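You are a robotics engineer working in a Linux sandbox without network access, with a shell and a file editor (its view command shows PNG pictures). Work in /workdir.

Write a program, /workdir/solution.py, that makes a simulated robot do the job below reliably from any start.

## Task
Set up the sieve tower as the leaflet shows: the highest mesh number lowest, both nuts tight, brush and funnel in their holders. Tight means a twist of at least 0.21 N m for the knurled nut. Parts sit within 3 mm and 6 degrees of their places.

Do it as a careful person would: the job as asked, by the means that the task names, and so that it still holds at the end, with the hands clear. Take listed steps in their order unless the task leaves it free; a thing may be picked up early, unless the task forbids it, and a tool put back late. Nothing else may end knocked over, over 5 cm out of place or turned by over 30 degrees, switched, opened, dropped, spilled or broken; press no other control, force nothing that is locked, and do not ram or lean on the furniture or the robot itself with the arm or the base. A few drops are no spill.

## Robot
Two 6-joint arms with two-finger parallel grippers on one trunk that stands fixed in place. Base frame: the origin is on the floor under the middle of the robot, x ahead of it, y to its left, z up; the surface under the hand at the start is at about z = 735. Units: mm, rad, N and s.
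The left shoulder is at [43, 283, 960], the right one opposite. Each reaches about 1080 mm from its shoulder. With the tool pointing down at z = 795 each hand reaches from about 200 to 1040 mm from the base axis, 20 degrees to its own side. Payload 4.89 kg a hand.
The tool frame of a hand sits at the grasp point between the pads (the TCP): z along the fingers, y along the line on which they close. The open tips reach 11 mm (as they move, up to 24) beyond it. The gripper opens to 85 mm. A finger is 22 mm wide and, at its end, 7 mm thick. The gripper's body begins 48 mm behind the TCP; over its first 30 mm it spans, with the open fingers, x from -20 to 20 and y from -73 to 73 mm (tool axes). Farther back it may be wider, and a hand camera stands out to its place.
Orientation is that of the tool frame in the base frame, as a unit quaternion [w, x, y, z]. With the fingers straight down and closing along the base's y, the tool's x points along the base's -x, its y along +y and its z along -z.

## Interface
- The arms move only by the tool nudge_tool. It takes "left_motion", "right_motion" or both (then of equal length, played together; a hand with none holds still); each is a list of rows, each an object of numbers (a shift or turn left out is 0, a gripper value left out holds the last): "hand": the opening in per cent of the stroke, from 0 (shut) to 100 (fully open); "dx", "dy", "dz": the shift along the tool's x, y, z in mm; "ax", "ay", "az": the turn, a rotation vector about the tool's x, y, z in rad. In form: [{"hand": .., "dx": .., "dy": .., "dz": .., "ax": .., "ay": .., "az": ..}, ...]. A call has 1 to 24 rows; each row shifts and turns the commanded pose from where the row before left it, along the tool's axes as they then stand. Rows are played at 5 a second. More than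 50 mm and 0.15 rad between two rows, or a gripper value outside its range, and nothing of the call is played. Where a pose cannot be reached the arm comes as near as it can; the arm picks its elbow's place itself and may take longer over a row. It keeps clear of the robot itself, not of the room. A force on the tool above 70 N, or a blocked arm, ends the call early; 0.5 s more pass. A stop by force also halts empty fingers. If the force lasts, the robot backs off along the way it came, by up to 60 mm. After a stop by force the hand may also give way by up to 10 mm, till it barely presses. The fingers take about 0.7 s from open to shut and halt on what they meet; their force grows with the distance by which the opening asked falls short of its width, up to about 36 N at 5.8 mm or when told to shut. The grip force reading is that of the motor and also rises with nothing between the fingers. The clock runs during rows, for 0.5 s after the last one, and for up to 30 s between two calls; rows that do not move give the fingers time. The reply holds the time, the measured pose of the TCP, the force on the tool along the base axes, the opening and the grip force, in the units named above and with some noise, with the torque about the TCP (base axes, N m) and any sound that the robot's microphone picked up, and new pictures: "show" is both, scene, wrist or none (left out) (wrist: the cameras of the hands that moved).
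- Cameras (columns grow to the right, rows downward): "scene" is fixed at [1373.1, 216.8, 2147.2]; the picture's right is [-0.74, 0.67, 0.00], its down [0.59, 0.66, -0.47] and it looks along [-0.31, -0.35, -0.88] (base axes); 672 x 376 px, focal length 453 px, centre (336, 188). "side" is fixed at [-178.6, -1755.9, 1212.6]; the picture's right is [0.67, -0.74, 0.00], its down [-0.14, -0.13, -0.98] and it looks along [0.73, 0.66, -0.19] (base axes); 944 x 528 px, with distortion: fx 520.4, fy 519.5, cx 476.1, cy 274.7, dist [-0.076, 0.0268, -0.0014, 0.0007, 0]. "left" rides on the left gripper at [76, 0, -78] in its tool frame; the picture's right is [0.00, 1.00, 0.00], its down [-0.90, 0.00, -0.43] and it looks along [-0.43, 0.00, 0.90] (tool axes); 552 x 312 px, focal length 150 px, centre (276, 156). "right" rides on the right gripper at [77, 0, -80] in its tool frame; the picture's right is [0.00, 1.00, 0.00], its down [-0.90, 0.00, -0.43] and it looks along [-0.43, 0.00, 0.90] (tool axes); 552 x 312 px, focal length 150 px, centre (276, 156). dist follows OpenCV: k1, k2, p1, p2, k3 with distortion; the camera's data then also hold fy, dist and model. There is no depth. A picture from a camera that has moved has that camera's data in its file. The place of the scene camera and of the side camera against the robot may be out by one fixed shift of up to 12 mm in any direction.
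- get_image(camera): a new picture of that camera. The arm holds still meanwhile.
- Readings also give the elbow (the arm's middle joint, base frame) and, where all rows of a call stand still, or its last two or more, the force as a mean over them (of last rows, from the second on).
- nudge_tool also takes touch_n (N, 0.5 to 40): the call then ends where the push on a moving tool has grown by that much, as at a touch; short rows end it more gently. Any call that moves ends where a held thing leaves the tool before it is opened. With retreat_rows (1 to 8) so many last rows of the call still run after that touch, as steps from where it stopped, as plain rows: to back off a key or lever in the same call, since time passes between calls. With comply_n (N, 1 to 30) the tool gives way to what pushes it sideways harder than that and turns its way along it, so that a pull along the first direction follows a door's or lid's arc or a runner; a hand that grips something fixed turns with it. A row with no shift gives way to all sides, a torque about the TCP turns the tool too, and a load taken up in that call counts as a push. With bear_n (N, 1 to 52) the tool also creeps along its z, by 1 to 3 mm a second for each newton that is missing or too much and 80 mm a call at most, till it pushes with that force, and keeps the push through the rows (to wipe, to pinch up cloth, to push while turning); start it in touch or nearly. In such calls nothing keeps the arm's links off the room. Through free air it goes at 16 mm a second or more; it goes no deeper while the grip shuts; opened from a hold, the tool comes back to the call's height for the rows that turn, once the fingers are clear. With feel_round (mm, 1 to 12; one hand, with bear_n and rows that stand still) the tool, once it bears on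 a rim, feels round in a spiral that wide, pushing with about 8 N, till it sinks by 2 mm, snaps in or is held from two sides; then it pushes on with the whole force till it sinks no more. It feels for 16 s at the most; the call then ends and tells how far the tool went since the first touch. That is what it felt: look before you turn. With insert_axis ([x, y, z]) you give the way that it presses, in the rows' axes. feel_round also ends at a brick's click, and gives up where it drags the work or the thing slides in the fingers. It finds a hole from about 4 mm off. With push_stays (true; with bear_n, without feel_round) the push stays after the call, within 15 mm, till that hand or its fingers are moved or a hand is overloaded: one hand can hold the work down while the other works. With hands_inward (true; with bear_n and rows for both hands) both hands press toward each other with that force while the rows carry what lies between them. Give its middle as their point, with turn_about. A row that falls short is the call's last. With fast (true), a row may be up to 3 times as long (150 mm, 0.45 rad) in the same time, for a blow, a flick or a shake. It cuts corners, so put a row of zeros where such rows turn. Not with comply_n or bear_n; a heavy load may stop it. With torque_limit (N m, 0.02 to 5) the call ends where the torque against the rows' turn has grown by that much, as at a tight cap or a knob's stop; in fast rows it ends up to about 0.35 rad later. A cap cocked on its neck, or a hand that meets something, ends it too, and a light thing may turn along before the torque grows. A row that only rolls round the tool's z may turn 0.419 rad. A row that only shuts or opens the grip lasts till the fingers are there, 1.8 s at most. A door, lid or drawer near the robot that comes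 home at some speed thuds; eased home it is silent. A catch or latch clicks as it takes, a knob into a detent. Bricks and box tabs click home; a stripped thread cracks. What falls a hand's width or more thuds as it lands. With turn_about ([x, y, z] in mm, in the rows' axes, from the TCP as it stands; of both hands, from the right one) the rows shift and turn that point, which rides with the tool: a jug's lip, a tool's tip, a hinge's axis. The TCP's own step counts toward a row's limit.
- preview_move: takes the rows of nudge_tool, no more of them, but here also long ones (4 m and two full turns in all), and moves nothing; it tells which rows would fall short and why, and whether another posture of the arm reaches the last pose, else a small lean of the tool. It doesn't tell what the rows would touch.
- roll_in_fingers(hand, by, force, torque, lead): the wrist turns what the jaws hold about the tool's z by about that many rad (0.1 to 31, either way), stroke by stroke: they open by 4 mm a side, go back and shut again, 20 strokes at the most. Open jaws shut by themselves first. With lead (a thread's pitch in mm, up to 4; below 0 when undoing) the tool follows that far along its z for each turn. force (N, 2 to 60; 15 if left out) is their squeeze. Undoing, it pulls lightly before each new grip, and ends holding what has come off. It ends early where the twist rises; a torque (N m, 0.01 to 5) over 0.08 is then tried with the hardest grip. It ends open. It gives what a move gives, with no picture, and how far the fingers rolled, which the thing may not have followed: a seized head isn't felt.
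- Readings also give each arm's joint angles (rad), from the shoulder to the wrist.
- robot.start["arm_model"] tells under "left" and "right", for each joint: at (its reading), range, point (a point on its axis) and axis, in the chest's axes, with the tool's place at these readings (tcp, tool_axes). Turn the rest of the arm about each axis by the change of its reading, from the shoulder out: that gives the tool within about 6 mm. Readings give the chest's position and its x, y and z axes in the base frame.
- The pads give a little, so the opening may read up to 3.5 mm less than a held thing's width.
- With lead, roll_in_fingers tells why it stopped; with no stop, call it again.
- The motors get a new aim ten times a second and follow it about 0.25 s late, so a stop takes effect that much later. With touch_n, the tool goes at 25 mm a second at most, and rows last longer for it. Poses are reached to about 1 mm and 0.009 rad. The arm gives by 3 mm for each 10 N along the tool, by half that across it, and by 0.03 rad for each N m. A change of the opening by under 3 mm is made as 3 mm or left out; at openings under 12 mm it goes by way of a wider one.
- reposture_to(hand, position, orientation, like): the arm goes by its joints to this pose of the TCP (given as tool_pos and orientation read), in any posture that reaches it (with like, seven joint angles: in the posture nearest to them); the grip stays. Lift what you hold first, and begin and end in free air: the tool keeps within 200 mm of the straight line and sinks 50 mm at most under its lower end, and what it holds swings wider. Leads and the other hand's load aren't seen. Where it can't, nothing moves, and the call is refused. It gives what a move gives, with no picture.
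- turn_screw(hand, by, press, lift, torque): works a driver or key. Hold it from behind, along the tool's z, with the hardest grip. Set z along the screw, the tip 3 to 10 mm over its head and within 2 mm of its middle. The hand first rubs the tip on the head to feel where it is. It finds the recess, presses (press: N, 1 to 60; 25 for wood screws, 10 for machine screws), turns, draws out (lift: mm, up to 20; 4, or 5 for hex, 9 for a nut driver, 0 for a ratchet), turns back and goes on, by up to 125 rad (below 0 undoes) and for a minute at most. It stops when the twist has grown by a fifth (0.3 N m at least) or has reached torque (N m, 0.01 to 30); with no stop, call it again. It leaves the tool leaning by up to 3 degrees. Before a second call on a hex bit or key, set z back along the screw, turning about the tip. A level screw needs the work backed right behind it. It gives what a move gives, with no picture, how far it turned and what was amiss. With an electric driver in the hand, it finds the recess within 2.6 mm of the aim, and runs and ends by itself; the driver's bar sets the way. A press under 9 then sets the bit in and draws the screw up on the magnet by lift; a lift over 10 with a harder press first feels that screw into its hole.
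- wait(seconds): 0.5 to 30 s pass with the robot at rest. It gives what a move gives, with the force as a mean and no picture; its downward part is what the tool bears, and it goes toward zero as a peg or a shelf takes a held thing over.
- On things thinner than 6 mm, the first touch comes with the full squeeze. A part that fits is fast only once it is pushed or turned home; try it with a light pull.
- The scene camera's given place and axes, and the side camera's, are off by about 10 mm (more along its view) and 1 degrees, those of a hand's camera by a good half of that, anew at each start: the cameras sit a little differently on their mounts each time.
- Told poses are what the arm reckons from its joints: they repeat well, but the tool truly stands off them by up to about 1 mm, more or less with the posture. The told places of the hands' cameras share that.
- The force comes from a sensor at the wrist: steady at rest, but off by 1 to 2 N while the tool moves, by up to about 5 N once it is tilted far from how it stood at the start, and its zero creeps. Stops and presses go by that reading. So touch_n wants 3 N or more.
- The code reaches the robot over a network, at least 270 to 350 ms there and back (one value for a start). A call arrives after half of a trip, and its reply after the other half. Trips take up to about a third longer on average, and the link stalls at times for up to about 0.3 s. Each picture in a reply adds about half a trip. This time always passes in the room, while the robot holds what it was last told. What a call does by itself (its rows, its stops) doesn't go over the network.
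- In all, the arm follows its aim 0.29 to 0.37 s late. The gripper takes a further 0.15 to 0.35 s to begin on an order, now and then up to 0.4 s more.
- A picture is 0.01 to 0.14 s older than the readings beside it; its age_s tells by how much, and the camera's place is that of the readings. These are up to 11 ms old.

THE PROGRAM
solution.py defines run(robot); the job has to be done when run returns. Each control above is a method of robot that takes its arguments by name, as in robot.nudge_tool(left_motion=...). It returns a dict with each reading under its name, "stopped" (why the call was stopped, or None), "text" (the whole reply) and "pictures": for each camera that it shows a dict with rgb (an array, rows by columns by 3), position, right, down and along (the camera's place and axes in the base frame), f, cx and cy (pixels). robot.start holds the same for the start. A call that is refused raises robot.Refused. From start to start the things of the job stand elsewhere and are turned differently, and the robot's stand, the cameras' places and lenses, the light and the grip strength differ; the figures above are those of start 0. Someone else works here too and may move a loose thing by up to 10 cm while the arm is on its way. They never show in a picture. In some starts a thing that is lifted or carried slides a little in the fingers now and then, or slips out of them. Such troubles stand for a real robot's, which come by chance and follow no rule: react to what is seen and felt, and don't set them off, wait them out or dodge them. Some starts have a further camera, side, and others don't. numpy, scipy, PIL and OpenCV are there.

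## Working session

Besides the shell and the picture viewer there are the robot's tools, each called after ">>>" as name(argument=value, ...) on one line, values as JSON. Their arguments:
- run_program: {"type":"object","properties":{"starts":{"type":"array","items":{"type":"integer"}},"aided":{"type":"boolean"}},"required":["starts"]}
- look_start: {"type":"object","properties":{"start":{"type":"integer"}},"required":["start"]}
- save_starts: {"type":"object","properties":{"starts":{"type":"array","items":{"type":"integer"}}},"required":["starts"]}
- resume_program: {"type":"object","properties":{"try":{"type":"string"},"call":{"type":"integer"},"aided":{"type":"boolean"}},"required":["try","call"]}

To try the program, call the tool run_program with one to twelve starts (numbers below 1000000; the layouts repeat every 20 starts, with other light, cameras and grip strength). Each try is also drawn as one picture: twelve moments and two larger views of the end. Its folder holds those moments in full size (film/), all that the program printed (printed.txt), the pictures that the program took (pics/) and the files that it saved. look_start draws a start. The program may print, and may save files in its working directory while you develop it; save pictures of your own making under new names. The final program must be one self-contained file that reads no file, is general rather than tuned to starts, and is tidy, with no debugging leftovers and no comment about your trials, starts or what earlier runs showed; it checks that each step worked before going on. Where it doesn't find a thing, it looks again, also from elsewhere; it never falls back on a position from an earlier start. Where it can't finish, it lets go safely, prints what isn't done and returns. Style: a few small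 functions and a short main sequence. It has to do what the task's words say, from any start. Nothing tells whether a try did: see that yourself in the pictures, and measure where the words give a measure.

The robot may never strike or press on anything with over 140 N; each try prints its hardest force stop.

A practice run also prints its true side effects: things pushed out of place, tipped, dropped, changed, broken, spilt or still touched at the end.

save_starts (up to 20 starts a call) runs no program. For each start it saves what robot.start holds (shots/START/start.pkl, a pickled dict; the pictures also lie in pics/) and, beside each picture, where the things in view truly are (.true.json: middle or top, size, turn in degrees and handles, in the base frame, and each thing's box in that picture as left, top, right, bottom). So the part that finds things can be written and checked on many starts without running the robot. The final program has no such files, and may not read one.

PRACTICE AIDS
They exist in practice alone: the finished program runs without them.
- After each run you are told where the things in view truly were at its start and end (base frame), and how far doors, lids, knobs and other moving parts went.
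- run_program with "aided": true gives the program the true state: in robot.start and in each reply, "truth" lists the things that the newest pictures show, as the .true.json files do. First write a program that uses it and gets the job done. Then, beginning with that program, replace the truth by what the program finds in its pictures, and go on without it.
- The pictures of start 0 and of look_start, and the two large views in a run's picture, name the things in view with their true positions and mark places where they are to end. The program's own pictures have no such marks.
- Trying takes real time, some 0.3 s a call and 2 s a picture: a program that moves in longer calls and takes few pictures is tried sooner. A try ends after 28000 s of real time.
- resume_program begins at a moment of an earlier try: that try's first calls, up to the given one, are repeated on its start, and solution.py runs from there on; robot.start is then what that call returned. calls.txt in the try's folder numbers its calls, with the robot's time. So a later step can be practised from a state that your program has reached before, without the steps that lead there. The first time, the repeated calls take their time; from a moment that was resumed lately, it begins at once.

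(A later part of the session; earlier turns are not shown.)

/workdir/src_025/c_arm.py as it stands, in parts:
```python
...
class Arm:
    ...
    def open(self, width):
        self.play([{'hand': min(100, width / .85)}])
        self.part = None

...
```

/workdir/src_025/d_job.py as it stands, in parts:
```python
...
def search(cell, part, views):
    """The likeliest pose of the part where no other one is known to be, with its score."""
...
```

>>> run_program(starts=[120,121,123,124,125,127,129,130,131,133,134,138], aided=true)

```text
start 120: the program ran to its end; ended at 4974 s after 2267 calls; force stops 0; side effects: none; picture: runs/025_start120/film.png
truly, at the start (base frame, mm): catch pan middle [591.0, 222.0, 759.0], turned -100.0 degrees; purple sieve middle [614.0, 416.0, 757.0], turned -74.0 degrees; blue sieve middle [812.0, 398.0, 757.0], turned 78.0 degrees; teal sieve middle [531.0, 309.0, 757.0], turned 26.0 degrees; green sieve middle [720.0, 423.0, 757.0], turned 54.0 degrees; yellow sieve middle [528.0, 408.0, 757.0], turned 78.0 degrees; orange sieve middle [715.0, 207.0, 757.0], turned -117.0 degrees; red sieve middle [579.0, 128.0, 757.0], turned 108.0 degrees; sieve lid middle [536.0, -101.0, 758.0], turned -88.0 degrees; clamp bar middle [660.0, -202.0, 752.0], turned -86.0 degrees; rubber buffer middle [583.0, -239.0, 753.0], turned 88.0 degrees; rubber buffer middle [535.0, -252.0, 753.0], turned -16.0 degrees; sieve brush middle [730.0, -257.0, 795.0], turned -90.0 degrees; powder funnel middle [803.0, -102.0, 780.0], turned -90.0 degrees; knurled nut middle [805.0, -259.0, 753.0], turned 167.0 degrees; knurled nut middle [600.0, -315.0, 753.0], turned 116.0 degrees
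truly, at the end (base frame, mm): catch pan middle [726.0, 47.0, 776.0], turned -145.0 degrees; purple sieve middle [726.0, 48.0, 794.0], turned -28.0 degrees; blue sieve middle [726.0, 48.0, 809.0], turned 124.0 degrees; teal sieve middle [726.0, 48.0, 824.0], turned 73.0 degrees; green sieve middle [726.0, 47.0, 838.0], turned 68.0 degrees; yellow sieve middle [727.0, 47.0, 853.0], turned 121.0 degrees; orange sieve middle [727.0, 48.0, 868.0], turned -41.0 degrees; red sieve middle [726.0, 48.0, 883.0], turned 153.0 degrees; sieve lid middle [726.0, 48.0, 900.0], turned -42.0 degrees; clamp bar middle [726.0, 49.0, 918.0], turned 89.0 degrees; rubber buffer middle [725.0, 118.0, 929.0], turned 164.0 degrees; rubber buffer middle [725.0, -22.0, 929.0], turned 134.0 degrees; sieve brush middle [670.0, 114.0, 811.0], turned -96.0 degrees; powder funnel middle [808.0, -66.0, 760.0], turned 149.0 degrees; knurled nut middle [805.0, -259.0, 753.0], turned 167.0 degrees; knurled nut middle [600.0, -315.0, 753.0], turned 116.0 degrees
sieve 80: stopped in row 6 (left hand): the held thing left the tool; the commanded pose is now the measured one
brush: the held thing left the tool
funnel: the held thing left the tool
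funnel: no way was found to grasp the funnel
funnel: something is in the way
funnel: something is in the way
funnel: no way was found to grasp the funnel
funnel: the funnel did not come between the fingers
funnel: the funnel did not come between the fingers
funnel: the funnel did not come between the fingers
funnel: the funnel did not come between the fingers
funnel: the funnel did not come between the fingers
funnel: the funnel did not come between the fingers
funnel: the funnel did not come between the fingers
funnel: the funnel did not come between the fingers
Stopped: experiment over
Not done: right nut, left nut, funnel

start 121: the program ran to its end; ended at 4318 s after 2098 calls; force stops 0; side effects: sv nut1 was dropped, not set down; picture: runs/025_start121/film.png
truly, at the start (base frame, mm): catch pan middle [552.0, 169.0, 759.0], turned 165.0 degrees; purple sieve middle [774.0, 424.0, 757.0], turned -146.0 degrees; blue sieve middle [844.0, 318.0, 757.0], turned 17.0 degrees; teal sieve middle [547.0, 313.0, 757.0], turned -149.0 degrees; green sieve middle [660.0, 413.0, 757.0], turned 28.0 degrees; yellow sieve middle [515.0, 410.0, 754.0], turned 153.0 degrees; orange sieve middle [772.0, 208.0, 757.0], turned -85.0 degrees; red sieve middle [676.0, 208.0, 757.0], turned -76.0 degrees; sieve lid middle [526.0, 62.0, 758.0], turned -53.0 degrees; clamp bar middle [662.0, -332.0, 752.0], turned -93.0 degrees; rubber buffer middle [606.0, -381.0, 741.0], turned -107.0 degrees; rubber buffer middle [772.0, -246.0, 753.0], turned 18.0 degrees; sieve brush middle [730.0, -257.0, 795.0], turned -90.0 degrees; powder funnel middle [803.0, -102.0, 780.0], turned -90.0 degrees; knurled nut middle [718.0, -330.0, 753.0], turned -123.0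 degrees; knurled nut middle [592.0, -260.0, 753.0], turned -25.0 degrees
truly, at the end (base frame, mm): catch pan middle [726.0, 47.0, 776.0], turned -150.0 degrees; purple sieve middle [726.0, 47.0, 794.0], turned 141.0 degrees; blue sieve middle [726.0, 47.0, 809.0], turned 62.0 degrees; teal sieve middle [726.0, 47.0, 824.0], turned -104.0 degrees; green sieve middle [726.0, 47.0, 838.0], turned 73.0 degrees; yellow sieve middle [726.0, 47.0, 853.0], turned -159.0 degrees; orange sieve middle [726.0, 47.0, 868.0], turned -40.0 degrees; red sieve middle [726.0, 47.0, 883.0], turned -31.0 degrees; sieve lid middle [726.0, 47.0, 900.0], turned -8.0 degrees; clamp bar middle [725.0, 48.0, 918.0], turned -91.0 degrees; rubber buffer middle [725.0, -23.0, 929.0], turned -113.0 degrees; rubber buffer middle [726.0, 117.0, 929.0], turned -45.0 degrees; sieve brush middle [730.0, -257.0, 795.0], turned -90.0 degrees; powder funnel middle [701.0, -56.0, 768.0], turned -132.0 degrees; knurled nut middle [725.0, -23.0, 949.0], turned -158.0 degrees; knurled nut middle [726.0, 117.0, 949.0], turned -23.0 degrees
right buffer: the held thing left the tool
left buffer: the held thing left the tool
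left buffer: the left buffer is not seen between the fingers
left buffer: it did not go into its seat
right nut: the held thing left the tool
left nut: the held thing left the tool
funnel: the held thing left the tool
Stopped: experiment over
Not done: funnel, brush

start 123: the program ran to its end; ended at 4739 s after 2253 calls; force stops 0; side effects: none; picture: runs/025_start123/film.png
truly, at the start (base frame, mm): catch pan middle [437.0, 276.0, 759.0], turned 101.0 degrees; purple sieve middle [601.0, 400.0, 757.0], turned -96.0 degrees; blue sieve middle [365.0, 499.0, 754.0], turned 37.0 degrees; teal sieve middle [397.0, 376.0, 757.0], turned -72.0 degrees; green sieve middle [567.0, 533.0, 757.0], turned 120.0 degrees; yellow sieve middle [471.0, 490.0, 757.0], turned 126.0 degrees; orange sieve middle [653.0, 300.0, 757.0], turned 154.0 degrees; red sieve middle [526.0, 308.0, 757.0], turned -76.0 degrees; sieve lid middle [385.0, 76.0, 758.0], turned -118.0 degrees; clamp bar middle [517.0, -54.0, 752.0], turned -103.0 degrees; rubber buffer middle [427.0, -202.0, 753.0], turned 117.0 degrees; rubber buffer middle [563.0, -226.0, 753.0], turned -104.0 degrees; sieve brush middle [580.0, -157.0, 795.0], turned -90.0 degrees; powder funnel middle [633.0, -4.0, 780.0], turned -124.0 degrees; knurled nut middle [402.0, -28.0, 753.0], turned -12.0 degrees; knurled nut middle [450.0, -105.0, 753.0], turned -40.0 degrees
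truly, at the end (base frame, mm): catch pan middle [576.0, 148.0, 776.0], turned 58.0 degrees; purple sieve middle [576.0, 148.0, 794.0], turned -49.0 degrees; blue sieve middle [577.0, 147.0, 809.0], turned 70.0 degrees; teal sieve middle [577.0, 148.0, 824.0], turned -25.0 degrees; green sieve middle [576.0, 148.0, 838.0], turned 167.0 degrees; yellow sieve middle [576.0, 147.0, 853.0], turned 173.0 degrees; orange sieve middle [576.0, 147.0, 868.0], turned -159.0 degrees; red sieve middle [576.0, 147.0, 883.0], turned -30.0 degrees; sieve lid middle [576.0, 147.0, 900.0], turned -73.0 degrees; clamp bar middle [577.0, 149.0, 918.0], turned -90.0 degrees; rubber buffer middle [576.0, 79.0, 929.0], turned -157.0 degrees; rubber buffer middle [576.0, 218.0, 929.0], turned -45.0 degrees; sieve brush middle [575.0, 92.0, 770.0], turned -49.0 degrees; powder funnel middle [425.0, 93.0, 780.0], turned 67.0 degrees; knurled nut middle [402.0, -28.0, 753.0], turned -12.0 degrees; knurled nut middle [450.0, -105.0, 753.0], turned -40.0 degrees
funnel: the held thing left the tool
brush: the held thing left the tool
brush: the brush is not seen between the fingers
brush: the brush did not come between the fingers
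brush: the brush did not come between the fingers
brush: the brush did not come between the fingers
brush: the brush did not come between the fingers
brush: the brush did not come between the fingers
brush: the brush did not come between the fingers
brush: the brush did not come between the fingers
brush: the brush did not come between the fingers
brush: the brush did not come between the fingers
Stopped: experiment over
Not done: right nut, left nut, funnel, brush

start 124: the program ran to its end; ended at 3772 s after 1565 calls; force stops 0; side effects: sv base is still touched; sv nut1 is still touched; picture: runs/025_start124/film.png
truly, at the start (base frame, mm): catch pan middle [399.0, 215.0, 759.0], turned -78.0 degrees; purple sieve middle [476.0, 300.0, 757.0], turned -76.0 degrees; blue sieve middle [580.0, 349.0, 757.0], turned -17.0 degrees; teal sieve middle [380.0, 300.0, 757.0], turned -85.0 degrees; green sieve middle [476.0, 392.0, 757.0], turned -76.0 degrees; yellow sieve middle [386.0, 379.0, 757.0], turned 5.0 degrees; orange sieve middle [572.0, 208.0, 757.0], turned -85.0 degrees; red sieve middle [372.0, 120.0, 757.0], turned -80.0 degrees; sieve lid middle [326.0, -53.0, 758.0], turned -67.0 degrees; clamp bar middle [456.0, -145.0, 752.0], turned -162.0 degrees; rubber buffer middle [379.0, -295.0, 753.0], turned 13.0 degrees; rubber buffer middle [582.0, -168.0, 753.0], turned 59.0 degrees; sieve brush middle [530.0, -257.0, 795.0], turned -90.0 degrees; powder funnel middle [603.0, -102.0, 780.0], turned -90.0 degrees; knurled nut middle [557.0, -302.0, 753.0], turned 133.0 degrees; knurled nut middle [365.0, -230.0, 753.0], turned 0.0 degrees
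truly, at the end (base frame, mm): catch pan middle [527.0, 22.0, 776.0], turned -143.0 degrees; purple sieve middle [527.0, 22.0, 794.0], turned -108.0 degrees; blue sieve middle [527.0, 23.0, 809.0], turned 28.0 degrees; teal sieve middle [527.0, 23.0, 824.0], turned -86.0 degrees; green sieve middle [528.0, 24.0, 838.0], turned -33.0 degrees; yellow sieve middle [528.0, 24.0, 853.0], turned 49.0 degrees; orange sieve middle [528.0, 25.0, 868.0], turned -57.0 degrees; red sieve middle [528.0, 26.0, 883.0], turned -32.0 degrees; sieve lid middle [528.0, 26.0, 900.0], turned -24.0 degrees; clamp bar middle [527.0, 21.0, 918.0], turned -93.0 degrees; rubber buffer middle [524.0, -48.0, 929.0], turned -54.0 degrees; rubber buffer middle [552.0, -51.0, 769.0], turned 89.0 degrees; sieve brush middle [530.0, -257.0, 795.0], turned -90.0 degrees; powder funnel middle [603.0, -102.0, 780.0], turned -90.0 degrees; knurled nut middle [525.0, -22.0, 930.0], turned -84.0 degrees; knurled nut middle [523.0, -25.0, 946.0], turned -26.0 degrees
right buffer: the held thing left the tool
left buffer: the held thing left the tool
left buffer: no way was found to grasp the left buffer
left buffer: no way was found to grasp the left buffer
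left buffer: no way was found to grasp the left buffer
left buffer: no way was found to grasp the left buffer
left buffer: no way was found to grasp the left buffer
left buffer: no way was found to grasp the left buffer
left buffer: no way was found to grasp the left buffer
left buffer: no way was found to grasp the left buffer
left buffer: no way was found to grasp the left buffer
left buffer: no way was found to grasp the left buffer
left buffer: no way was found to grasp the left buffer
left buffer: no way was found to grasp the left buffer
left buffer: no way was found to grasp the left buffer
left buffer: no way was found to grasp the left buffer
left buffer: no way was found to grasp the left buffer
right nut: the held thing left the tool
, line 1295, in f
    if time.time()-G.t0>G.cap: raise TimeoutError('cap')
                               ^^^^^^^^^^^^^^^^^^^^^^^^^
TimeoutError: cap

start 125: the program ran to its end; ended at 4694 s after 2270 calls; force stops 0; side effects: none; picture: runs/025_start125/film.png
truly, at the start (base frame, mm): catch pan middle [454.0, 208.0, 759.0], turned 85.0 degrees; purple sieve middle [476.0, 300.0, 757.0], turned -76.0 degrees; blue sieve middle [579.0, 321.0, 757.0], turned 6.0 degrees; teal sieve middle [361.0, 315.0, 757.0], turned 178.0 degrees; green sieve middle [516.0, 416.0, 757.0], turned 48.0 degrees; yellow sieve middle [386.0, 439.0, 757.0], turned -164.0 degrees; orange sieve middle [386.0, 52.0, 757.0], turned 136.0 degrees; red sieve middle [561.0, 203.0, 757.0], turned -133.0 degrees; sieve lid middle [347.0, -106.0, 758.0], turned -98.0 degrees; clamp bar middle [402.0, -323.0, 752.0], turned 165.0 degrees; rubber buffer middle [401.0, -218.0, 753.0], turned 88.0 degrees; rubber buffer middle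 [337.0, -188.0, 753.0], turned 105.0 degrees; sieve brush middle [530.0, -257.0, 795.0], turned -90.0 degrees; powder funnel middle [513.0, -107.0, 780.0], turned 150.0 degrees; knurled nut middle [449.0, -247.0, 753.0], turned -98.0 degrees; knurled nut middle [585.0, -237.0, 753.0], turned 64.0 degrees
truly, at the end (base frame, mm): catch pan middle [526.0, 49.0, 776.0], turned 40.0 degrees; purple sieve middle [526.0, 49.0, 794.0], turned -30.0 degrees; blue sieve middle [526.0, 49.0, 809.0], turned 54.0 degrees; teal sieve middle [527.0, 49.0, 824.0], turned -141.0 degrees; green sieve middle [527.0, 49.0, 838.0], turned 94.0 degrees; yellow sieve middle [526.0, 49.0, 853.0], turned -118.0 degrees; orange sieve middle [526.0, 49.0, 868.0], turned 180.0 degrees; red sieve middle [526.0, 49.0, 883.0], turned -102.0 degrees; sieve lid middle [526.0, 48.0, 900.0], turned -53.0 degrees; clamp bar middle [526.0, 48.0, 918.0], turned -90.0 degrees; rubber buffer middle [526.0, 118.0, 929.0], turned 178.0 degrees; rubber buffer middle [526.0, -22.0, 929.0], turned -91.0 degrees; sieve brush middle [469.0, 114.0, 811.0], turned -42.0 degrees; powder funnel middle [470.0, -18.0, 796.0], turned -89.0 degrees; knurled nut middle [449.0, -247.0, 753.0], turned -98.0 degrees; knurled nut middle [585.0, -237.0, 753.0], turned 64.0 degrees
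funnel: the held thing left the tool
brush: the held thing left the tool
Stopped: experiment over
Not done: right nut, left nut

start 127: the program ran to its end; ended at 5226 s after 2259 calls; force stops 0; side effects: none; picture: runs/025_start127/film.png
truly, at the start (base frame, mm): catch pan middle [296.0, 266.0, 759.0], turned 47.0 degrees; purple sieve middle [426.0, 350.0, 757.0], turned -76.0 degrees; blue sieve middle [327.0, 493.0, 757.0], turned -12.0 degrees; teal sieve middle [520.0, 451.0, 757.0], turned 99.0 degrees; green sieve middle [426.0, 442.0, 757.0], turned -76.0 degrees; yellow sieve middle [301.0, 378.0, 757.0], turned -131.0 degrees; orange sieve middle [522.0, 258.0, 757.0], turned -85.0 degrees; red sieve middle [426.0, 258.0, 757.0], turned -76.0 degrees; sieve lid middle [282.0, 149.0, 758.0], turned -51.0 degrees; clamp bar middle [454.0, -91.0, 752.0], turned 24.0 degrees; rubber buffer middle [419.0, -286.0, 753.0], turned -64.0 degrees; rubber buffer middle [467.0, -248.0, 753.0], turned -54.0 degrees; sieve brush middle [480.0, -207.0, 795.0], turned -90.0 degrees; powder funnel middle [281.0, 60.0, 780.0], turned 123.0 degrees; knurled nut middle [323.0, -271.0, 753.0], turned 24.0 degrees; knurled nut middle [260.0, -207.0, 748.0], turned 96.0 degrees
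truly, at the end (base frame, mm): catch pan middle [476.0, 98.0, 776.0], turned 2.0 degrees; purple sieve middle [476.0, 98.0, 794.0], turned -120.0 degrees; blue sieve middle [476.0, 99.0, 809.0], turned 33.0 degrees; teal sieve middle [476.0, 99.0, 824.0], turned 146.0 degrees; green sieve middle [476.0, 99.0, 838.0], turned -31.0 degrees; yellow sieve middle [476.0, 99.0, 853.0], turned 2.0 degrees; orange sieve middle [476.0, 99.0, 868.0], turned -39.0 degrees; red sieve middle [476.0, 99.0, 883.0], turned -30.0 degrees; sieve lid middle [476.0, 98.0, 900.0], turned -51.0 degrees; clamp bar middle [475.0, 98.0, 918.0], turned 90.0 degrees; rubber buffer middle [476.0, 28.0, 929.0], turned 23.0 degrees; rubber buffer middle [476.0, 168.0, 929.0], turned 10.0 degrees; sieve brush middle [286.0, 49.0, 753.0], turned 89.0 degrees; powder funnel middle [397.0, 62.0, 768.0], turned 117.0 degrees; knurled nut middle [323.0, -271.0, 753.0], turned 24.0 degrees; knurled nut middle [260.0, -207.0, 748.0], turned 96.0 degrees
funnel: the held thing left the tool
funnel: the funnel is not seen between the fingers
funnel: something is in the way
brush: the held thing left the tool
brush: the hand did not get where it was sent
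brush: the hand did not get where it was sent
brush: the hand did not get where it was sent
brush: the hand did not get where it was sent
brush: the hand did not get where it was sent
brush: the hand did not get where it was sent
brush: the hand did not get where it was sent
brush: the hand did not get where it was sent
brush: the hand did not get where it was sent
brush: the hand did not get where it was sent
brush: the hand did not get where it was sent
brush: the hand did not get where it was sent
brush: the hand did not get where it was sent
brush: the hand did not get where it was sent
brush: the hand did not get where it was sent
Stopped: experiment over
Not done: right nut, left nut, funnel, brush

start 129: the program ran to its end; ended at 3864 s after 2071 calls; force stops 0; side effects: sv buffer0 is still touched; sv buffer1 is still touched; picture: runs/025_start129/film.png
truly, at the start (base frame, mm): catch pan middle [450.0, 175.0, 759.0], turned 18.0 degrees; purple sieve middle [576.0, 300.0, 757.0], turned -76.0 degrees; blue sieve middle [696.0, 292.0, 757.0], turned 80.0 degrees; teal sieve middle [684.0, 382.0, 757.0], turned -148.0 degrees; green sieve middle [574.0, 433.0, 757.0], turned 99.0 degrees; yellow sieve middle [486.0, 428.0, 757.0], turned 164.0 degrees; orange sieve middle [492.0, 3.0, 757.0], turned -105.0 degrees; red sieve middle [576.0, 208.0, 757.0], turned -76.0 degrees; sieve lid middle [449.0, -98.0, 758.0], turned -144.0 degrees; clamp bar middle [708.0, -305.0, 752.0], turned -77.0 degrees; rubber buffer middle [615.0, -324.0, 753.0], turned 104.0 degrees; rubber buffer middle [520.0, -250.0, 753.0], turned 4.0 degrees; sieve brush middle [630.0, -257.0, 795.0], turned -90.0 degrees; powder funnel middle [554.0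, -102.0, 780.0], turned -96.0 degrees; knurled nut middle [435.0, -211.0, 753.0], turned 14.0 degrees; knurled nut middle [667.0, -158.0, 753.0], turned -27.0 degrees
truly, at the end (base frame, mm): catch pan middle [629.0, 43.0, 776.0], turned 61.0 degrees; purple sieve middle [629.0, 43.0, 794.0], turned -123.0 degrees; blue sieve middle [629.0, 43.0, 809.0], turned 123.0 degrees; teal sieve middle [629.0, 43.0, 824.0], turned -100.0 degrees; green sieve middle [630.0, 43.0, 838.0], turned 115.0 degrees; yellow sieve middle [630.0, 43.0, 853.0], turned -152.0 degrees; orange sieve middle [630.0, 43.0, 868.0], turned -62.0 degrees; red sieve middle [630.0, 43.0, 883.0], turned -4.0 degrees; sieve lid middle [631.0, 43.0, 900.0], turned -103.0 degrees; clamp bar middle [629.0, 43.0, 918.0], turned 87.0 degrees; rubber buffer middle [625.0, -26.0, 942.0], turned 126.0 degrees; rubber buffer middle [625.0, -26.0, 929.0], turned 137.0 degrees; sieve brush middle [628.0, -255.0, 795.0], turned -90.0 degrees; powder funnel middle [525.0, -98.0, 760.0], turned -109.0 degrees; knurled nut middle [433.0, -209.0, 753.0], turned 14.0 degrees; knurled nut middle [665.0, -156.0, 753.0], turned -27.0 degrees
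sieve 40: stopped in row 8 (left hand): the held thing left the tool; the commanded pose is now the measured one
right buffer: the held thing left the tool
right buffer: something is in the way
right buffer: it did not go into its seat
right buffer: it did not go into its seat
right buffer: it did not go into its seat
right buffer: it did not go into its seat
right buffer: it did not go into its seat
right buffer: it did not go into its seat
right buffer: it did not go into its seat
right buffer: it did not go into its seat
right buffer: it did not go into its seat
right buffer: it did not go into its seat
, line 1295, in f
    if time.time()-G.t0>G.cap: raise TimeoutError('cap')
                               ^^^^^^^^^^^^^^^^^^^^^^^^^
TimeoutError: cap

start 130: the program ran to its end; ended at 4515 s after 2156 calls; force stops 0; side effects: none; picture: runs/025_start130/film.png
truly, at the start (base frame, mm): catch pan middle [436.0, 184.0, 759.0], turned -55.0 degrees; purple sieve middle [526.0, 300.0, 757.0], turned -76.0 degrees; blue sieve middle [680.0, 312.0, 757.0], turned -134.0 degrees; teal sieve middle [430.0, 300.0, 757.0], turned -85.0 degrees; green sieve middle [608.0, 403.0, 757.0], turned -96.0 degrees; yellow sieve middle [378.0, 455.0, 755.0], turned -176.0 degrees; orange sieve middle [622.0, 208.0, 757.0], turned -85.0 degrees; red sieve middle [437.0, 38.0, 757.0], turned -94.0 degrees; sieve lid middle [389.0, -85.0, 758.0], turned -131.0 degrees; clamp bar middle [510.0, -202.0, 752.0], turned -86.0 degrees; rubber buffer middle [407.0, -191.0, 753.0], turned -15.0 degrees; rubber buffer middle [618.0, -238.0, 753.0], turned -58.0 degrees; sieve brush middle [580.0, -257.0, 795.0], turned -90.0 degrees; powder funnel middle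 [653.0, -102.0, 780.0], turned -90.0 degrees; knurled nut middle [614.0, -313.0, 753.0], turned 130.0 degrees; knurled nut middle [667.0, -237.0, 753.0], turned -176.0 degrees
truly, at the end (base frame, mm): catch pan middle [576.0, 48.0, 776.0], turned -7.0 degrees; purple sieve middle [576.0, 47.0, 794.0], turned -30.0 degrees; blue sieve middle [576.0, 48.0, 809.0], turned -90.0 degrees; teal sieve middle [577.0, 48.0, 824.0], turned -39.0 degrees; green sieve middle [577.0, 48.0, 838.0], turned -51.0 degrees; yellow sieve middle [577.0, 47.0, 853.0], turned 140.0 degrees; orange sieve middle [576.0, 48.0, 868.0], turned -39.0 degrees; red sieve middle [577.0, 48.0, 883.0], turned -49.0 degrees; sieve lid middle [577.0, 48.0, 900.0], turned -81.0 degrees; clamp bar middle [576.0, 48.0, 918.0], turned -90.0 degrees; rubber buffer middle [576.0, -22.0, 929.0], turned 67.0 degrees; rubber buffer middle [576.0, 117.0, 929.0], turned 91.0 degrees; sieve brush middle [519.0, 114.0, 811.0], turned 167.0 degrees; powder funnel middle [446.0, -82.0, 780.0], turned 141.0 degrees; knurled nut middle [614.0, -313.0, 753.0], turned 130.0 degrees; knurled nut middle [667.0, -237.0, 753.0], turned -176.0 degrees
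clamp bar: stopped in row 4 (right hand): the held thing left the tool; the commanded pose is now the measured one
brush: the held thing left the tool
funnel: the held thing left the tool
Stopped: experiment over
Not done: right nut, left nut, funnel

start 131: the program ran to its end; ended at 4977 s after 2332 calls; force stops 0; side effects: none; picture: runs/025_start131/film.png
truly, at the start (base frame, mm): catch pan middle [652.0, 118.0, 759.0], turned 143.0 degrees; purple sieve middle [680.0, 434.0, 757.0], turned 78.0 degrees; blue sieve middle [872.0, 300.0, 757.0], turned -110.0 degrees; teal sieve middle [654.0, 306.0, 757.0], turned -152.0 degrees; green sieve middle [774.0, 332.0, 757.0], turned 34.0 degrees; yellow sieve middle [870.0, 435.0, 757.0], turned 44.0 degrees; orange sieve middle [726.0, 219.0, 757.0], turned -10.0 degrees; red sieve middle [671.0, -25.0, 757.0], turned 24.0 degrees; sieve lid middle [680.0, -112.0, 758.0], turned -90.0 degrees; clamp bar middle [717.0, -349.0, 752.0], turned 77.0 degrees; rubber buffer middle [814.0, -314.0, 753.0], turned 63.0 degrees; rubber buffer middle [890.0, -267.0, 753.0], turned 142.0 degrees; sieve brush middle [830.0, -257.0, 795.0], turned -90.0 degrees; powder funnel middle [903.0, -102.0, 780.0], turned -90.0 degrees; knurled nut middle [917.0, -216.0, 753.0], turned 76.0 degrees; knurled nut middle [617.0, -260.0, 749.0], turned -29.0 degrees
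truly, at the end (base frame, mm): catch pan middle [826.0, 48.0, 776.0], turned -170.0 degrees; purple sieve middle [826.0, 48.0, 794.0], turned 80.0 degrees; blue sieve middle [826.0, 47.0, 809.0], turned -62.0 degrees; teal sieve middle [826.0, 47.0, 824.0], turned -106.0 degrees; green sieve middle [826.0, 47.0, 838.0], turned 81.0 degrees; yellow sieve middle [826.0, 47.0, 853.0], turned 51.0 degrees; orange sieve middle [826.0, 48.0, 868.0], turned 36.0 degrees; red sieve middle [826.0, 48.0, 883.0], turned 70.0 degrees; sieve lid middle [826.0, 49.0, 900.0], turned -45.0 degrees; clamp bar middle [826.0, 47.0, 918.0], turned -90.0 degrees; rubber buffer middle [826.0, -22.0, 929.0], turned 114.0 degrees; rubber buffer middle [826.0, 119.0, 929.0], turned -23.0 degrees; sieve brush middle [770.0, 114.0, 811.0], turned 167.0 degrees; powder funnel middle [870.0, -92.0, 775.0], turned 87.0 degrees; knurled nut middle [917.0, -216.0, 753.0], turned 76.0 degrees; knurled nut middle [617.0, -260.0, 748.0], turned -29.0 degrees
clamp bar: stopped in row 5 (left hand): the held thing left the tool; the commanded pose is now the measured one
left buffer: stopped in row 2 (right hand): the held thing left the tool; the commanded pose is now the measured one
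funnel: the held thing left the tool
brush: the held thing left the tool
funnel: no way was found to grasp the funnel
, line 1295, in f
    if time.time()-G.t0>G.cap: raise TimeoutError('cap')
                               ^^^^^^^^^^^^^^^^^^^^^^^^^
TimeoutError: cap

start 133: the program ran to its end; ended at 4379 s after 2179 calls; force stops 0; side effects: sv nut1 was dropped, not set down; picture: runs/025_start133/film.png
truly, at the start (base frame, mm): catch pan middle [377.0, 237.0, 759.0], turned -94.0 degrees; purple sieve middle [617.0, 446.0, 757.0], turned 153.0 degrees; blue sieve middle [508.0, 339.0, 757.0], turned -89.0 degrees; teal sieve middle [355.0, 333.0, 757.0], turned 75.0 degrees; green sieve middle [520.0, 481.0, 757.0], turned 31.0 degrees; yellow sieve middle [377.0, 505.0, 755.0], turned -170.0 degrees; orange sieve middle [600.0, 253.0, 757.0], turned 134.0 degrees; red sieve middle [453.0, 264.0, 757.0], turned -177.0 degrees; sieve lid middle [472.0, -55.0, 758.0], turned 167.0 degrees; clamp bar middle [581.0, -195.0, 752.0], turned 89.0 degrees; rubber buffer middle [485.0, -224.0, 753.0], turned 168.0 degrees; sieve brush middle [530.0, -207.0, 795.0], turned -90.0 degrees; powder funnel middle [603.0, -52.0, 780.0], turned -90.0 degrees; knurled nut middle [454.0, -297.0, 753.0], turned -118.0 degrees; knurled nut middle [328.0, -272.0, 753.0], turned 140.0 degrees; sieve leaflet middle [789.0, 123.0, 868.0], turned -94.0 degrees
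truly, at the end (base frame, mm): catch pan middle [524.0, 96.0, 776.0], turned -140.0 degrees; purple sieve middle [524.0, 97.0, 794.0], turned 109.0 degrees; blue sieve middle [524.0, 97.0, 809.0], turned -44.0 degrees; teal sieve middle [524.0, 97.0, 824.0], turned 121.0 degrees; green sieve middle [523.0, 97.0, 838.0], turned 76.0 degrees; yellow sieve middle [523.0, 98.0, 853.0], turned 150.0 degrees; orange sieve middle [523.0, 97.0, 868.0], turned 180.0 degrees; red sieve middle [523.0, 97.0, 883.0], turned -131.0 degrees; sieve lid middle [523.0, 97.0, 900.0], turned -147.0 degrees; clamp bar middle [523.0, 96.0, 918.0], turned -90.0 degrees; rubber buffer middle [524.0, 166.0, 929.0], turned 69.0 degrees; rubber buffer middle [524.0, 26.0, 929.0], turned 157.0 degrees; sieve brush middle [530.0, -207.0, 795.0], turned -90.0 degrees; powder funnel middle [467.0, 30.0, 796.0], turned -147.0 degrees; knurled nut middle [524.0, 26.0, 949.0], turned -111.0 degrees; knurled nut middle [524.0, 166.0, 942.0], turned -21.0 degrees
right buffer: the held thing left the tool
right buffer: stopped in row 2 (right hand): the held thing left the tool; the commanded pose is now the measured one
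left buffer: the held thing left the tool
right nut: the held thing left the tool
left nut: the held thing left the tool
funnel: the held thing left the tool
Stopped: experiment over
Not done: brush

start 134: the program ran to its end; ended at 5136 s after 2376 calls; force stops 0; side effects: none; picture: runs/025_start134/film.png
truly, at the start (base frame, mm): catch pan middle [466.0, 199.0, 759.0], turned 2.0 degrees; purple sieve middle [476.0, 300.0, 757.0], turned -76.0 degrees; blue sieve middle [585.0, 386.0, 757.0], turned -61.0 degrees; teal sieve middle [380.0, 300.0, 757.0], turned -85.0 degrees; green sieve middle [572.0, 292.0, 757.0], turned 154.0 degrees; yellow sieve middle [348.0, 440.0, 757.0], turned -175.0 degrees; orange sieve middle [572.0, 208.0, 757.0], turned -85.0 degrees; red sieve middle [366.0, 91.0, 757.0], turned 158.0 degrees; sieve lid middle [310.0, -39.0, 754.0], turned 101.0 degrees; clamp bar middle [431.0, -150.0, 752.0], turned 3.0 degrees; rubber buffer middle [628.0, -283.0, 753.0], turned -10.0 degrees; rubber buffer middle [411.0, -316.0, 753.0], turned 114.0 degrees; sieve brush middle [530.0, -257.0, 795.0], turned -90.0 degrees; powder funnel middle [563.0, -107.0, 780.0], turned -114.0 degrees; knurled nut middle [613.0, -193.0, 753.0], turned -102.0 degrees; knurled nut middle [316.0, -161.0, 748.0], turned -111.0 degrees
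truly, at the end (base frame, mm): catch pan middle [525.0, 47.0, 776.0], turned -11.0 degrees; purple sieve middle [525.0, 47.0, 794.0], turned -30.0 degrees; blue sieve middle [525.0, 47.0, 809.0], turned -14.0 degrees; teal sieve middle [525.0, 47.0, 824.0], turned -37.0 degrees; green sieve middle [525.0, 47.0, 838.0], turned -158.0 degrees; yellow sieve middle [526.0, 47.0, 853.0], turned -127.0 degrees; orange sieve middle [525.0, 47.0, 868.0], turned -36.0 degrees; red sieve middle [525.0, 47.0, 883.0], turned -154.0 degrees; sieve lid middle [525.0, 47.0, 900.0], turned 146.0 degrees; clamp bar middle [526.0, 48.0, 918.0], turned 90.0 degrees; rubber buffer middle [526.0, 118.0, 929.0], turned 158.0 degrees; rubber buffer middle [526.0, -22.0, 929.0], turned -157.0 degrees; sieve brush middle [421.0, 72.0, 763.0], turned -85.0 degrees; powder funnel middle [545.0, -55.0, 768.0], turned -44.0 degrees; knurled nut middle [613.0, -193.0, 753.0], turned -102.0 degrees; knurled nut middle [315.0, -161.0, 748.0], turned -109.0 degrees
brush: the brush is not seen between the fingers
brush: the held thing left the tool
funnel: the held thing left the tool
brush: the brush is not seen between the fingers
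brush: the brush is not seen between the fingers
brush: the brush is not seen between the fingers
brush: the hand did not get where it was sent
brush: the brush did not come between the fingers
brush: the brush did not come between the fingers
brush: the brush is not seen between the fingers
, line 1295, in f
    if time.time()-G.t0>G.cap: raise TimeoutError('cap')
                               ^^^^^^^^^^^^^^^^^^^^^^^^^
TimeoutError: cap

start 138: the program ran to its end; ended at 5060 s after 2414 calls; force stops 0; side effects: sv brush on the floor; picture: runs/025_start138/film.png
truly, at the start (base frame, mm): catch pan middle [447.0, 18.0, 759.0], turned -174.0 degrees; purple sieve middle [527.0, 412.0, 757.0], turned 91.0 degrees; blue sieve middle [698.0, 502.0, 757.0], turned 143.0 degrees; teal sieve middle [437.0, 413.0, 757.0], turned -117.0 degrees; green sieve middle [701.0, 400.0, 757.0], turned -113.0 degrees; yellow sieve middle [456.0, 520.0, 757.0], turned -127.0 degrees; orange sieve middle [672.0, 308.0, 757.0], turned -85.0 degrees; red sieve middle [446.0, 276.0, 757.0], turned -104.0 degrees; sieve lid middle [416.0, 123.0, 756.0], turned -118.0 degrees; clamp bar middle [560.0, -102.0, 752.0], turned -86.0 degrees; rubber buffer middle [459.0, -189.0, 753.0], turned 149.0 degrees; rubber buffer middle [710.0, -78.0, 753.0], turned 175.0 degrees; sieve brush middle [630.0, -157.0, 795.0], turned -90.0 degrees; powder funnel middle [703.0, -2.0, 780.0], turned -90.0 degrees; knurled nut middle [607.0, -72.0, 753.0], turned -9.0 degrees; knurled nut middle [666.0, -227.0, 753.0], turned 35.0 degrees
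truly, at the end (base frame, mm): catch pan middle [626.0, 148.0, 776.0], turned 146.0 degrees; purple sieve middle [626.0, 148.0, 794.0], turned 48.0 degrees; blue sieve middle [626.0, 149.0, 809.0], turned 99.0 degrees; teal sieve middle [626.0, 149.0, 824.0], turned -70.0 degrees; green sieve middle [626.0, 149.0, 838.0], turned -62.0 degrees; yellow sieve middle [626.0, 149.0, 853.0], turned -80.0 degrees; orange sieve middle [626.0, 149.0, 868.0], turned -39.0 degrees; red sieve middle [625.0, 149.0, 883.0], turned -58.0 degrees; sieve lid middle [625.0, 148.0, 900.0], turned -78.0 degrees; clamp bar middle [626.0, 149.0, 918.0], turned 90.0 degrees; rubber buffer middle [626.0, 79.0, 929.0], turned -112.0 degrees; rubber buffer middle [626.0, 218.0, 929.0], turned -50.0 degrees; sieve brush middle [210.0, 362.0, 7.0], turned -69.0 degrees; powder funnel middle [637.0, -23.0, 780.0], turned 108.0 degrees; knurled nut middle [606.0, -73.0, 753.0], turned -7.0 degrees; knurled nut middle [666.0, -227.0, 753.0], turned 35.0 degrees
brush: the held thing left the tool
funnel: the held thing left the tool
Stopped: experiment over
Not done: right nut, left nut, funnel, brush
```

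```bash
cd /workdir; cat > dev/res.py <<'E'
import sys,re,glob
for d in sorted(glob.glob(f'runs/{sys.argv[1]}_*')):
    out=[];cur=None
    for l in open(d+'/dbg.txt'):
        m=re.search(r'FORCED DROP u (\S+) \[([^\]]*)\]',l)
        if m: cur=dict(u=m[1],loc=None,n=0)
        if cur:
            m=re.search(r'located .*?\] \w+ \[([^\]]*)\] tilt (\d+)',l)
            if m:
                cur['n']+=1
                if not cur['loc']: cur['loc']='(%d,%d,t%s)'%(*[round(float(x)) for x in m[1].split()[:2]],m[2])
            m=re.search(r'RESULT (.*) (True|False)',l)
            if m: out.append(f"{m[1].split()[-1][:3]}{'+' if m[2]=='True' else ' FAIL'} u{cur['u']}{cur['loc']}n{cur['n']}"); cur=None
    if cur: out.append(f"CUT u{cur['u']}{cur['loc']}n{cur['n']}")
    print(d[-3:],'; '.join(out))
E
python3 dev/res.py 025
```

```text
120 bru+ u0.5(-26,-124,t0)n2; fun+ u0.9(-45,-73,t1)n2; bru+ u0.4(26,-130,t88)n3; fun+ u0.8(-36,-80,t1)n2; bru+ u-0.1(4,-306,t0)n3; fun FAIL u0.1(120,-48,t69)n14
121 buf+ u0.7(-41,-195,t0)n2; buf+ u0.8(-23,-141,t0)n2; buf+ u0.5(-63,-254,t0)n2; buf+ u0.3(31,-172,t0)n2; buf+ u1.1(2,72,t0)n4; buf+ u1.1(0,70,t0)n1; nut+ u1.1(-1,-122,t0)n3; nut+ u0.9(-8,-378,t0)n2; nut+ u0.5(-72,-199,t0)n2; nut+ u1.3(1,69,t0)n1; nut+ u-0.3(-8,-239,t0)n2; nut+ u0.6(-47,-108,t90)n4; fun FAIL u0.9Nonen0
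123 fun+ u1.3(-56,-65,t0)n1; fun+ u0.4(9,-115,t0)n2; bru FAIL u0.7(-5,104,t89)n15; fun FAIL u1.0Nonen0
124 buf+ u0.0(-144,-340,t0)n2; buf+ u0.1(-138,-324,t0)n2; buf+ u0.8(-30,-127,t0)n3; buf FAIL u0.5(28,-74,t0)n15; nut+ u0.9(32,-350,t0)n2; nut+ u-0.0(-158,-281,t0)n2; CUT u-0.2(-168,-203,t0)n3
125 fun+ u0.3(-24,-132,t0)n2; fun+ u1.1(-56,-66,t1)n1; bru+ u0.5(-46,-176,t88)n2; fun+ u-0.4(-12,-153,t0)n2; fun+ u0.5(-36,-108,t0)n2; bru+ u-0.3(48,-235,t90)n2; fun+ u1.3(-56,-66,t2)n1; fun+ u0.8(-82,-104,t72)n3; bru+ u-0.3(-9,-230,t0)n2; fun+ u-0.2(-11,-156,t0)n2; fun+ u1.1(-56,-66,t1)n1; bru+ u-0.3(-11,-228,t0)n2; fun+ u0.3(7,-155,t72)n2; fun+ u1.0(-55,-66,t2)n1; bru+ u-0.3(-5,-230,t0)n2; fun+ u1.2(-56,-66,t2)n1; fun+ u-0.1(6,-187,t72)n2; bru+ u-0.2(-82,-115,t88)n3
127 fun FAIL u0.7(-37,-437,t78)n2; bru+ u-0.2(5,-306,t0)n2; bru FAIL u-0.3(52,-252,t93)n16
129 buf+ u0.6(-47,-172,t0)n3; CUT u1.4(-12,-372,t0)n12
130 bru+ u1.1(-56,66,t0)n1; fun+ u-0.3(77,-150,t0)n2; bru+ u-0.2(-6,-238,t0)n2; fun+ u-0.3(78,-150,t0)n2; fun FAIL u1.3Nonen0; bru+ u-0.4(-10,-239,t0)n2; bru+ u0.5(12,-269,t88)n3; bru+ u0.6(-37,-68,t0)n2
131 fun+ u0.4(12,-151,t71)n2; fun+ u-0.1(77,-149,t0)n2; bru+ u-0.3(5,-305,t0)n2; fun+ u-0.3(77,-150,t0)n2; fun+ u1.4(-55,-65,t1)n1; bru+ u-0.1(-2,-279,t0)n2; fun FAIL u-0.1Nonen0; bru+ u1.1(-55,66,t1)n1; bru+ u0.9(-47,17,t0)n2; bru+ u-0.0(-47,-312,t88)n3
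133 buf+ u1.3(0,-67,t0)n4; buf+ u-0.2(-49,-312,t92)n3; buf+ u0.7(-12,-144,t0)n2; buf+ u-0.2(-212,-244,t0)n3; buf+ u0.9(-115,43,t0)n2; buf+ u0.3(-155,-158,t0)n2; nut+ u0.9(-68,-257,t0)n2; nut+ u0.8(-41,-124,t0)n3; nut+ u0.9(-71,-395,t0)n2; nut+ u1.3(-2,68,t0)n1; nut+ u1.3(-2,68,t0)n1; nut+ u0.6(-36,-132,t0)n3; fun+ u1.1(-60,-68,t2)n1
134 bru+ u0.9(-46,15,t0)n2; fun+ u-0.3(119,-451,t79)n3; bru+ u0.2(-10,-218,t0)n3; fun+ u1.1(-56,-66,t1)n1; bru+ u0.2(-24,-176,t88)n3; fun+ u-0.4(38,-157,t0)n2; bru+ u0.1(-10,-228,t0)n3; fun FAIL u0.5Nonen0; CUT u1.0(-263,205,t90)n5
138 bru+ u0.2(20,-163,t90)n3; fun+ u1.3(-57,-66,t1)n1; bru+ u0.5(-23,-137,t0)n2; fun FAIL u0.6Nonen0; bru+ u1.1(-56,66,t1)n1; bru+ u0.2(50,-286,t89)n2; bru FAIL u0.8Nonen0
```

```bash
cd /workdir; cat > dev/fail.py <<'E'
import sys,re
d,k,n=sys.argv[1],int(sys.argv[2]),int(sys.argv[3])
L=open(f'runs/025_start{d}/dbg.txt').read().split('\n'); idx=[i for i,l in enumerate(L) if 'FORCED DROP' in l]
ends=idx[1:]+[len(L)]
bad=[(a,b) for a,b in zip(idx,ends) if not any('RESULT' in l and 'True' in l for l in L[a:b])]
a,b=bad[k]; print('#####',d)
for l in [l for l in L[a:b] if not re.search('survey|==|SOUND|left the tool',l)][:n]: print(re.sub(' +',' ',l).replace('<run_path>.Trouble: ','').replace('truetilt','tt')[:150])
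E
python3 dev/fail.py 121 0 8; python3 dev/fail.py 123 1 6; python3 dev/fail.py 130 0 6; python3 dev/fail.py 138 0 6;python3 dev/fail.py 131 0 9; python3 dev/fail.py 134 0 8; python3 dev/fail.py 127 0 16
```

```text
##### 121
 FORCED DROP u 0.9 [-54.2 -70.9 989.9]
 MISS goal [246, 247] [-43.7 -49.4 798.6] tilt 1 like 0.14 err [-19.4 53.6 30.8] tt 89
 MISS [246, 247] [-41.9 -80.1 776.5] tilt 77 like 0.19 err [-17.5 22.8 8.8] tt 89
 search funnel [-223.8 276.3 768. ] tilt 0 0.13
 MISS [256, 257] [-206.2 275.3 748.8] tilt 75 like 0.25 err [-181.4 379.2 -18.7] tt 89
 MISS goal [258, 259] [-73.3 -51.6 816.1] tilt 2 like 0.19 err [-49. 51.3 48.4] tt 89
 MISS [258, 259] [-41.6 -79.7 776.5] tilt 74 like 0.15 err [-17.3 23.3 8.7] tt 89
 search funnel [-42. -11.6 775.5] tilt 77 0.35
##### 123
 FORCED DROP u 1.0 [ -57.2 -71.2 1039.9]
 MISS goal [418, 419] [-45. -50.9 798. ] tilt 1 like 0.17 err [105.7 4.1 18.1] tt 180
 MISS [418, 419] [-58.3 -63.3 776.8] tilt 75 like 0.30 err [92.4 -8.3 -3.2] tt 180
 search funnel [-258.6 388.1 768. ] tilt 0 0.19
 MISS [428, 429] [-260.9 380.5 768. ] tilt 0 like 0.16 err [-109.8 434.5 -11.4] tt 180
 MISS goal [430, 431] [-40.6 -68.4 833.9] tilt 2 like 0.23 err [110.2 -13.4 53.9] tt 180
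##### 138
 FORCED DROP u 0.6 [ -8.6 -99.8 1039.8]
 MISS [143, 144] [-17.5 -95.4 796. ] tilt 0 like 0.11 err [-20.7 93.1 16.4] tt 180
 search funnel [ 36.1 28.5 796. ] tilt 0 0.19
 MISS [153, 154] [ 22.2 44.4 780.5] tilt 77 like 0.20 err [ 17.6 231.9 1.1] tt 180
 MISS goal [155, 156] [-50.8 -49.2 824.4] tilt 2 like 0.18 err [-54.1 139.3 44.8] tt 180
 MISS [155, 156] [-68.9 -62.1 777.8] tilt 76 like 0.28 err [-72.2 126.4 -1.8] tt 180
##### 131
 FORCED DROP u -0.1 [ 71.7 -150.7 977.7]
 MISS [192, 193] [ 83.6 -167.8 760.9] tilt 80 like 0.19 err [ 39.3 -27.1 -13.8] tt 102
 search funnel [108.8 2.1 760.1] tilt 67 0.10
 MISS [202, 203] [ 93. 14. 763.3] tilt 74 like 0.06 err [ 48.5 153.3 -11.4] tt 102
 MISS goal [204, 205] [-47.3 -49.3 802.4] tilt 0 like 0.18 err [-91.6 91.2 27.6] tt 102
 MISS [204, 205] [-69.8 -62.2 778.7] tilt 75 like 0.28 err [-114.1 78.3 4. ] tt 102
 search funnel [ 36.2 43.9 796. ] tilt 0 0.15
 MISS [214, 215] [ 24.7 31.9 778.9] tilt 78 like 0.19 err [-19.9 171.2 4.3] tt 102
 search funnel [ 6.9 87.7 777. ] tilt 73 0.38
##### 134
 FORCED DROP u 0.5 [ -14.4 -112.8 1039.6]
 MISS [264, 265] [ 9.9 -99.1 776. ] tilt 72 like 0.24 err [-8.6 3.8 8.5] tt 57
 search funnel [ 35.5 31.3 796. ] tilt 0 0.18
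 MISS [274, 275] [ 19. 23.6 796. ] tilt 0 like 0.10 err [ -1.4 124.9 28.5] tt 57
 MISS goal [276, 277] [-61.5 -68.1 795.8] tilt 0 like 0.16 err [-80. 34.9 28.2] tt 57
 MISS [276, 277] [-68.5 -63.8 776.8] tilt 75 like 0.23 err [-87. 39.2 9.2] tt 57
 search funnel [106.4 188.2 780. ] tilt 0 0.11
 MISS [286, 287] [108.3 196.9 760.1] tilt 74 like 0.09 err [ 87.5 298.4 -7.4] tt 57
##### 127
 FORCED DROP u 0.7 [-100.6 -57.5 990.3]
 MISS [113, 114] [-84.7 -43.4 775.5] tilt 69 like 0.23 err [-5.6 -8. 7.6] tt 57
 search funnel [100.9 207.8 780. ] tilt 0 0.20
 MISS [123, 124] [112.1 190.7 759.9] tilt 69 like 0.06 err [191.2 228. -7.4] tt 57
 MISS goal [125, 126] [-40.6 -50.4 798.2] tilt 2 like 0.15 err [ 38.5 -15. 30.3] tt 57
 MISS [125, 126] [-72.3 -76. 776.9] tilt 72 like 0.27 err [ 6.7 -40.6 8.9] tt 57
 search funnel [ 39.1 35.8 796. ] tilt 0 0.16
 MISS [135, 136] [ 23.9 40.1 779.1] tilt 73 like 0.15 err [103. 77.4 11.7] tt 57
 search funnel [ 47. 17. 780.] tilt 0 0.28
 MISS [145, 146] [ 53.6 27.8 778.9] tilt 76 like 0.21 err [132.8 63.1 10.9] tt 57
 search funnel [ 98.5 208.6 780. ] tilt 0 0.18
 MISS [155, 156] [ 82.9 195.1 764.2] tilt 64 like 0.12 err [161.9 232.5 -3.2] tt 57
 MISS goal [157, 158] [-68.4 -67.7 799.1] tilt 2 like 0.11 err [ 10.7 -32.3 31.2] tt 57
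 MISS [157, 158] [-46.8 -56.8 778.4] tilt 75 like 0.16 err [ 32.2 -21.3 10.5] tt 57
 search funnel [ 39.4 36. 796. ] tilt 0 0.17
 MISS [167, 168] [ 35.8 27.9 777.8] tilt 78 like 0.18 err [114.9 65.2 10.4] tt 57Traceback (most recent call last):
  File "/workdir/dev/fail.py", line 6, in <module>
    a,b=bad[k]; print('#####',d)
        ~~~^^^
IndexError: list index out of range
```

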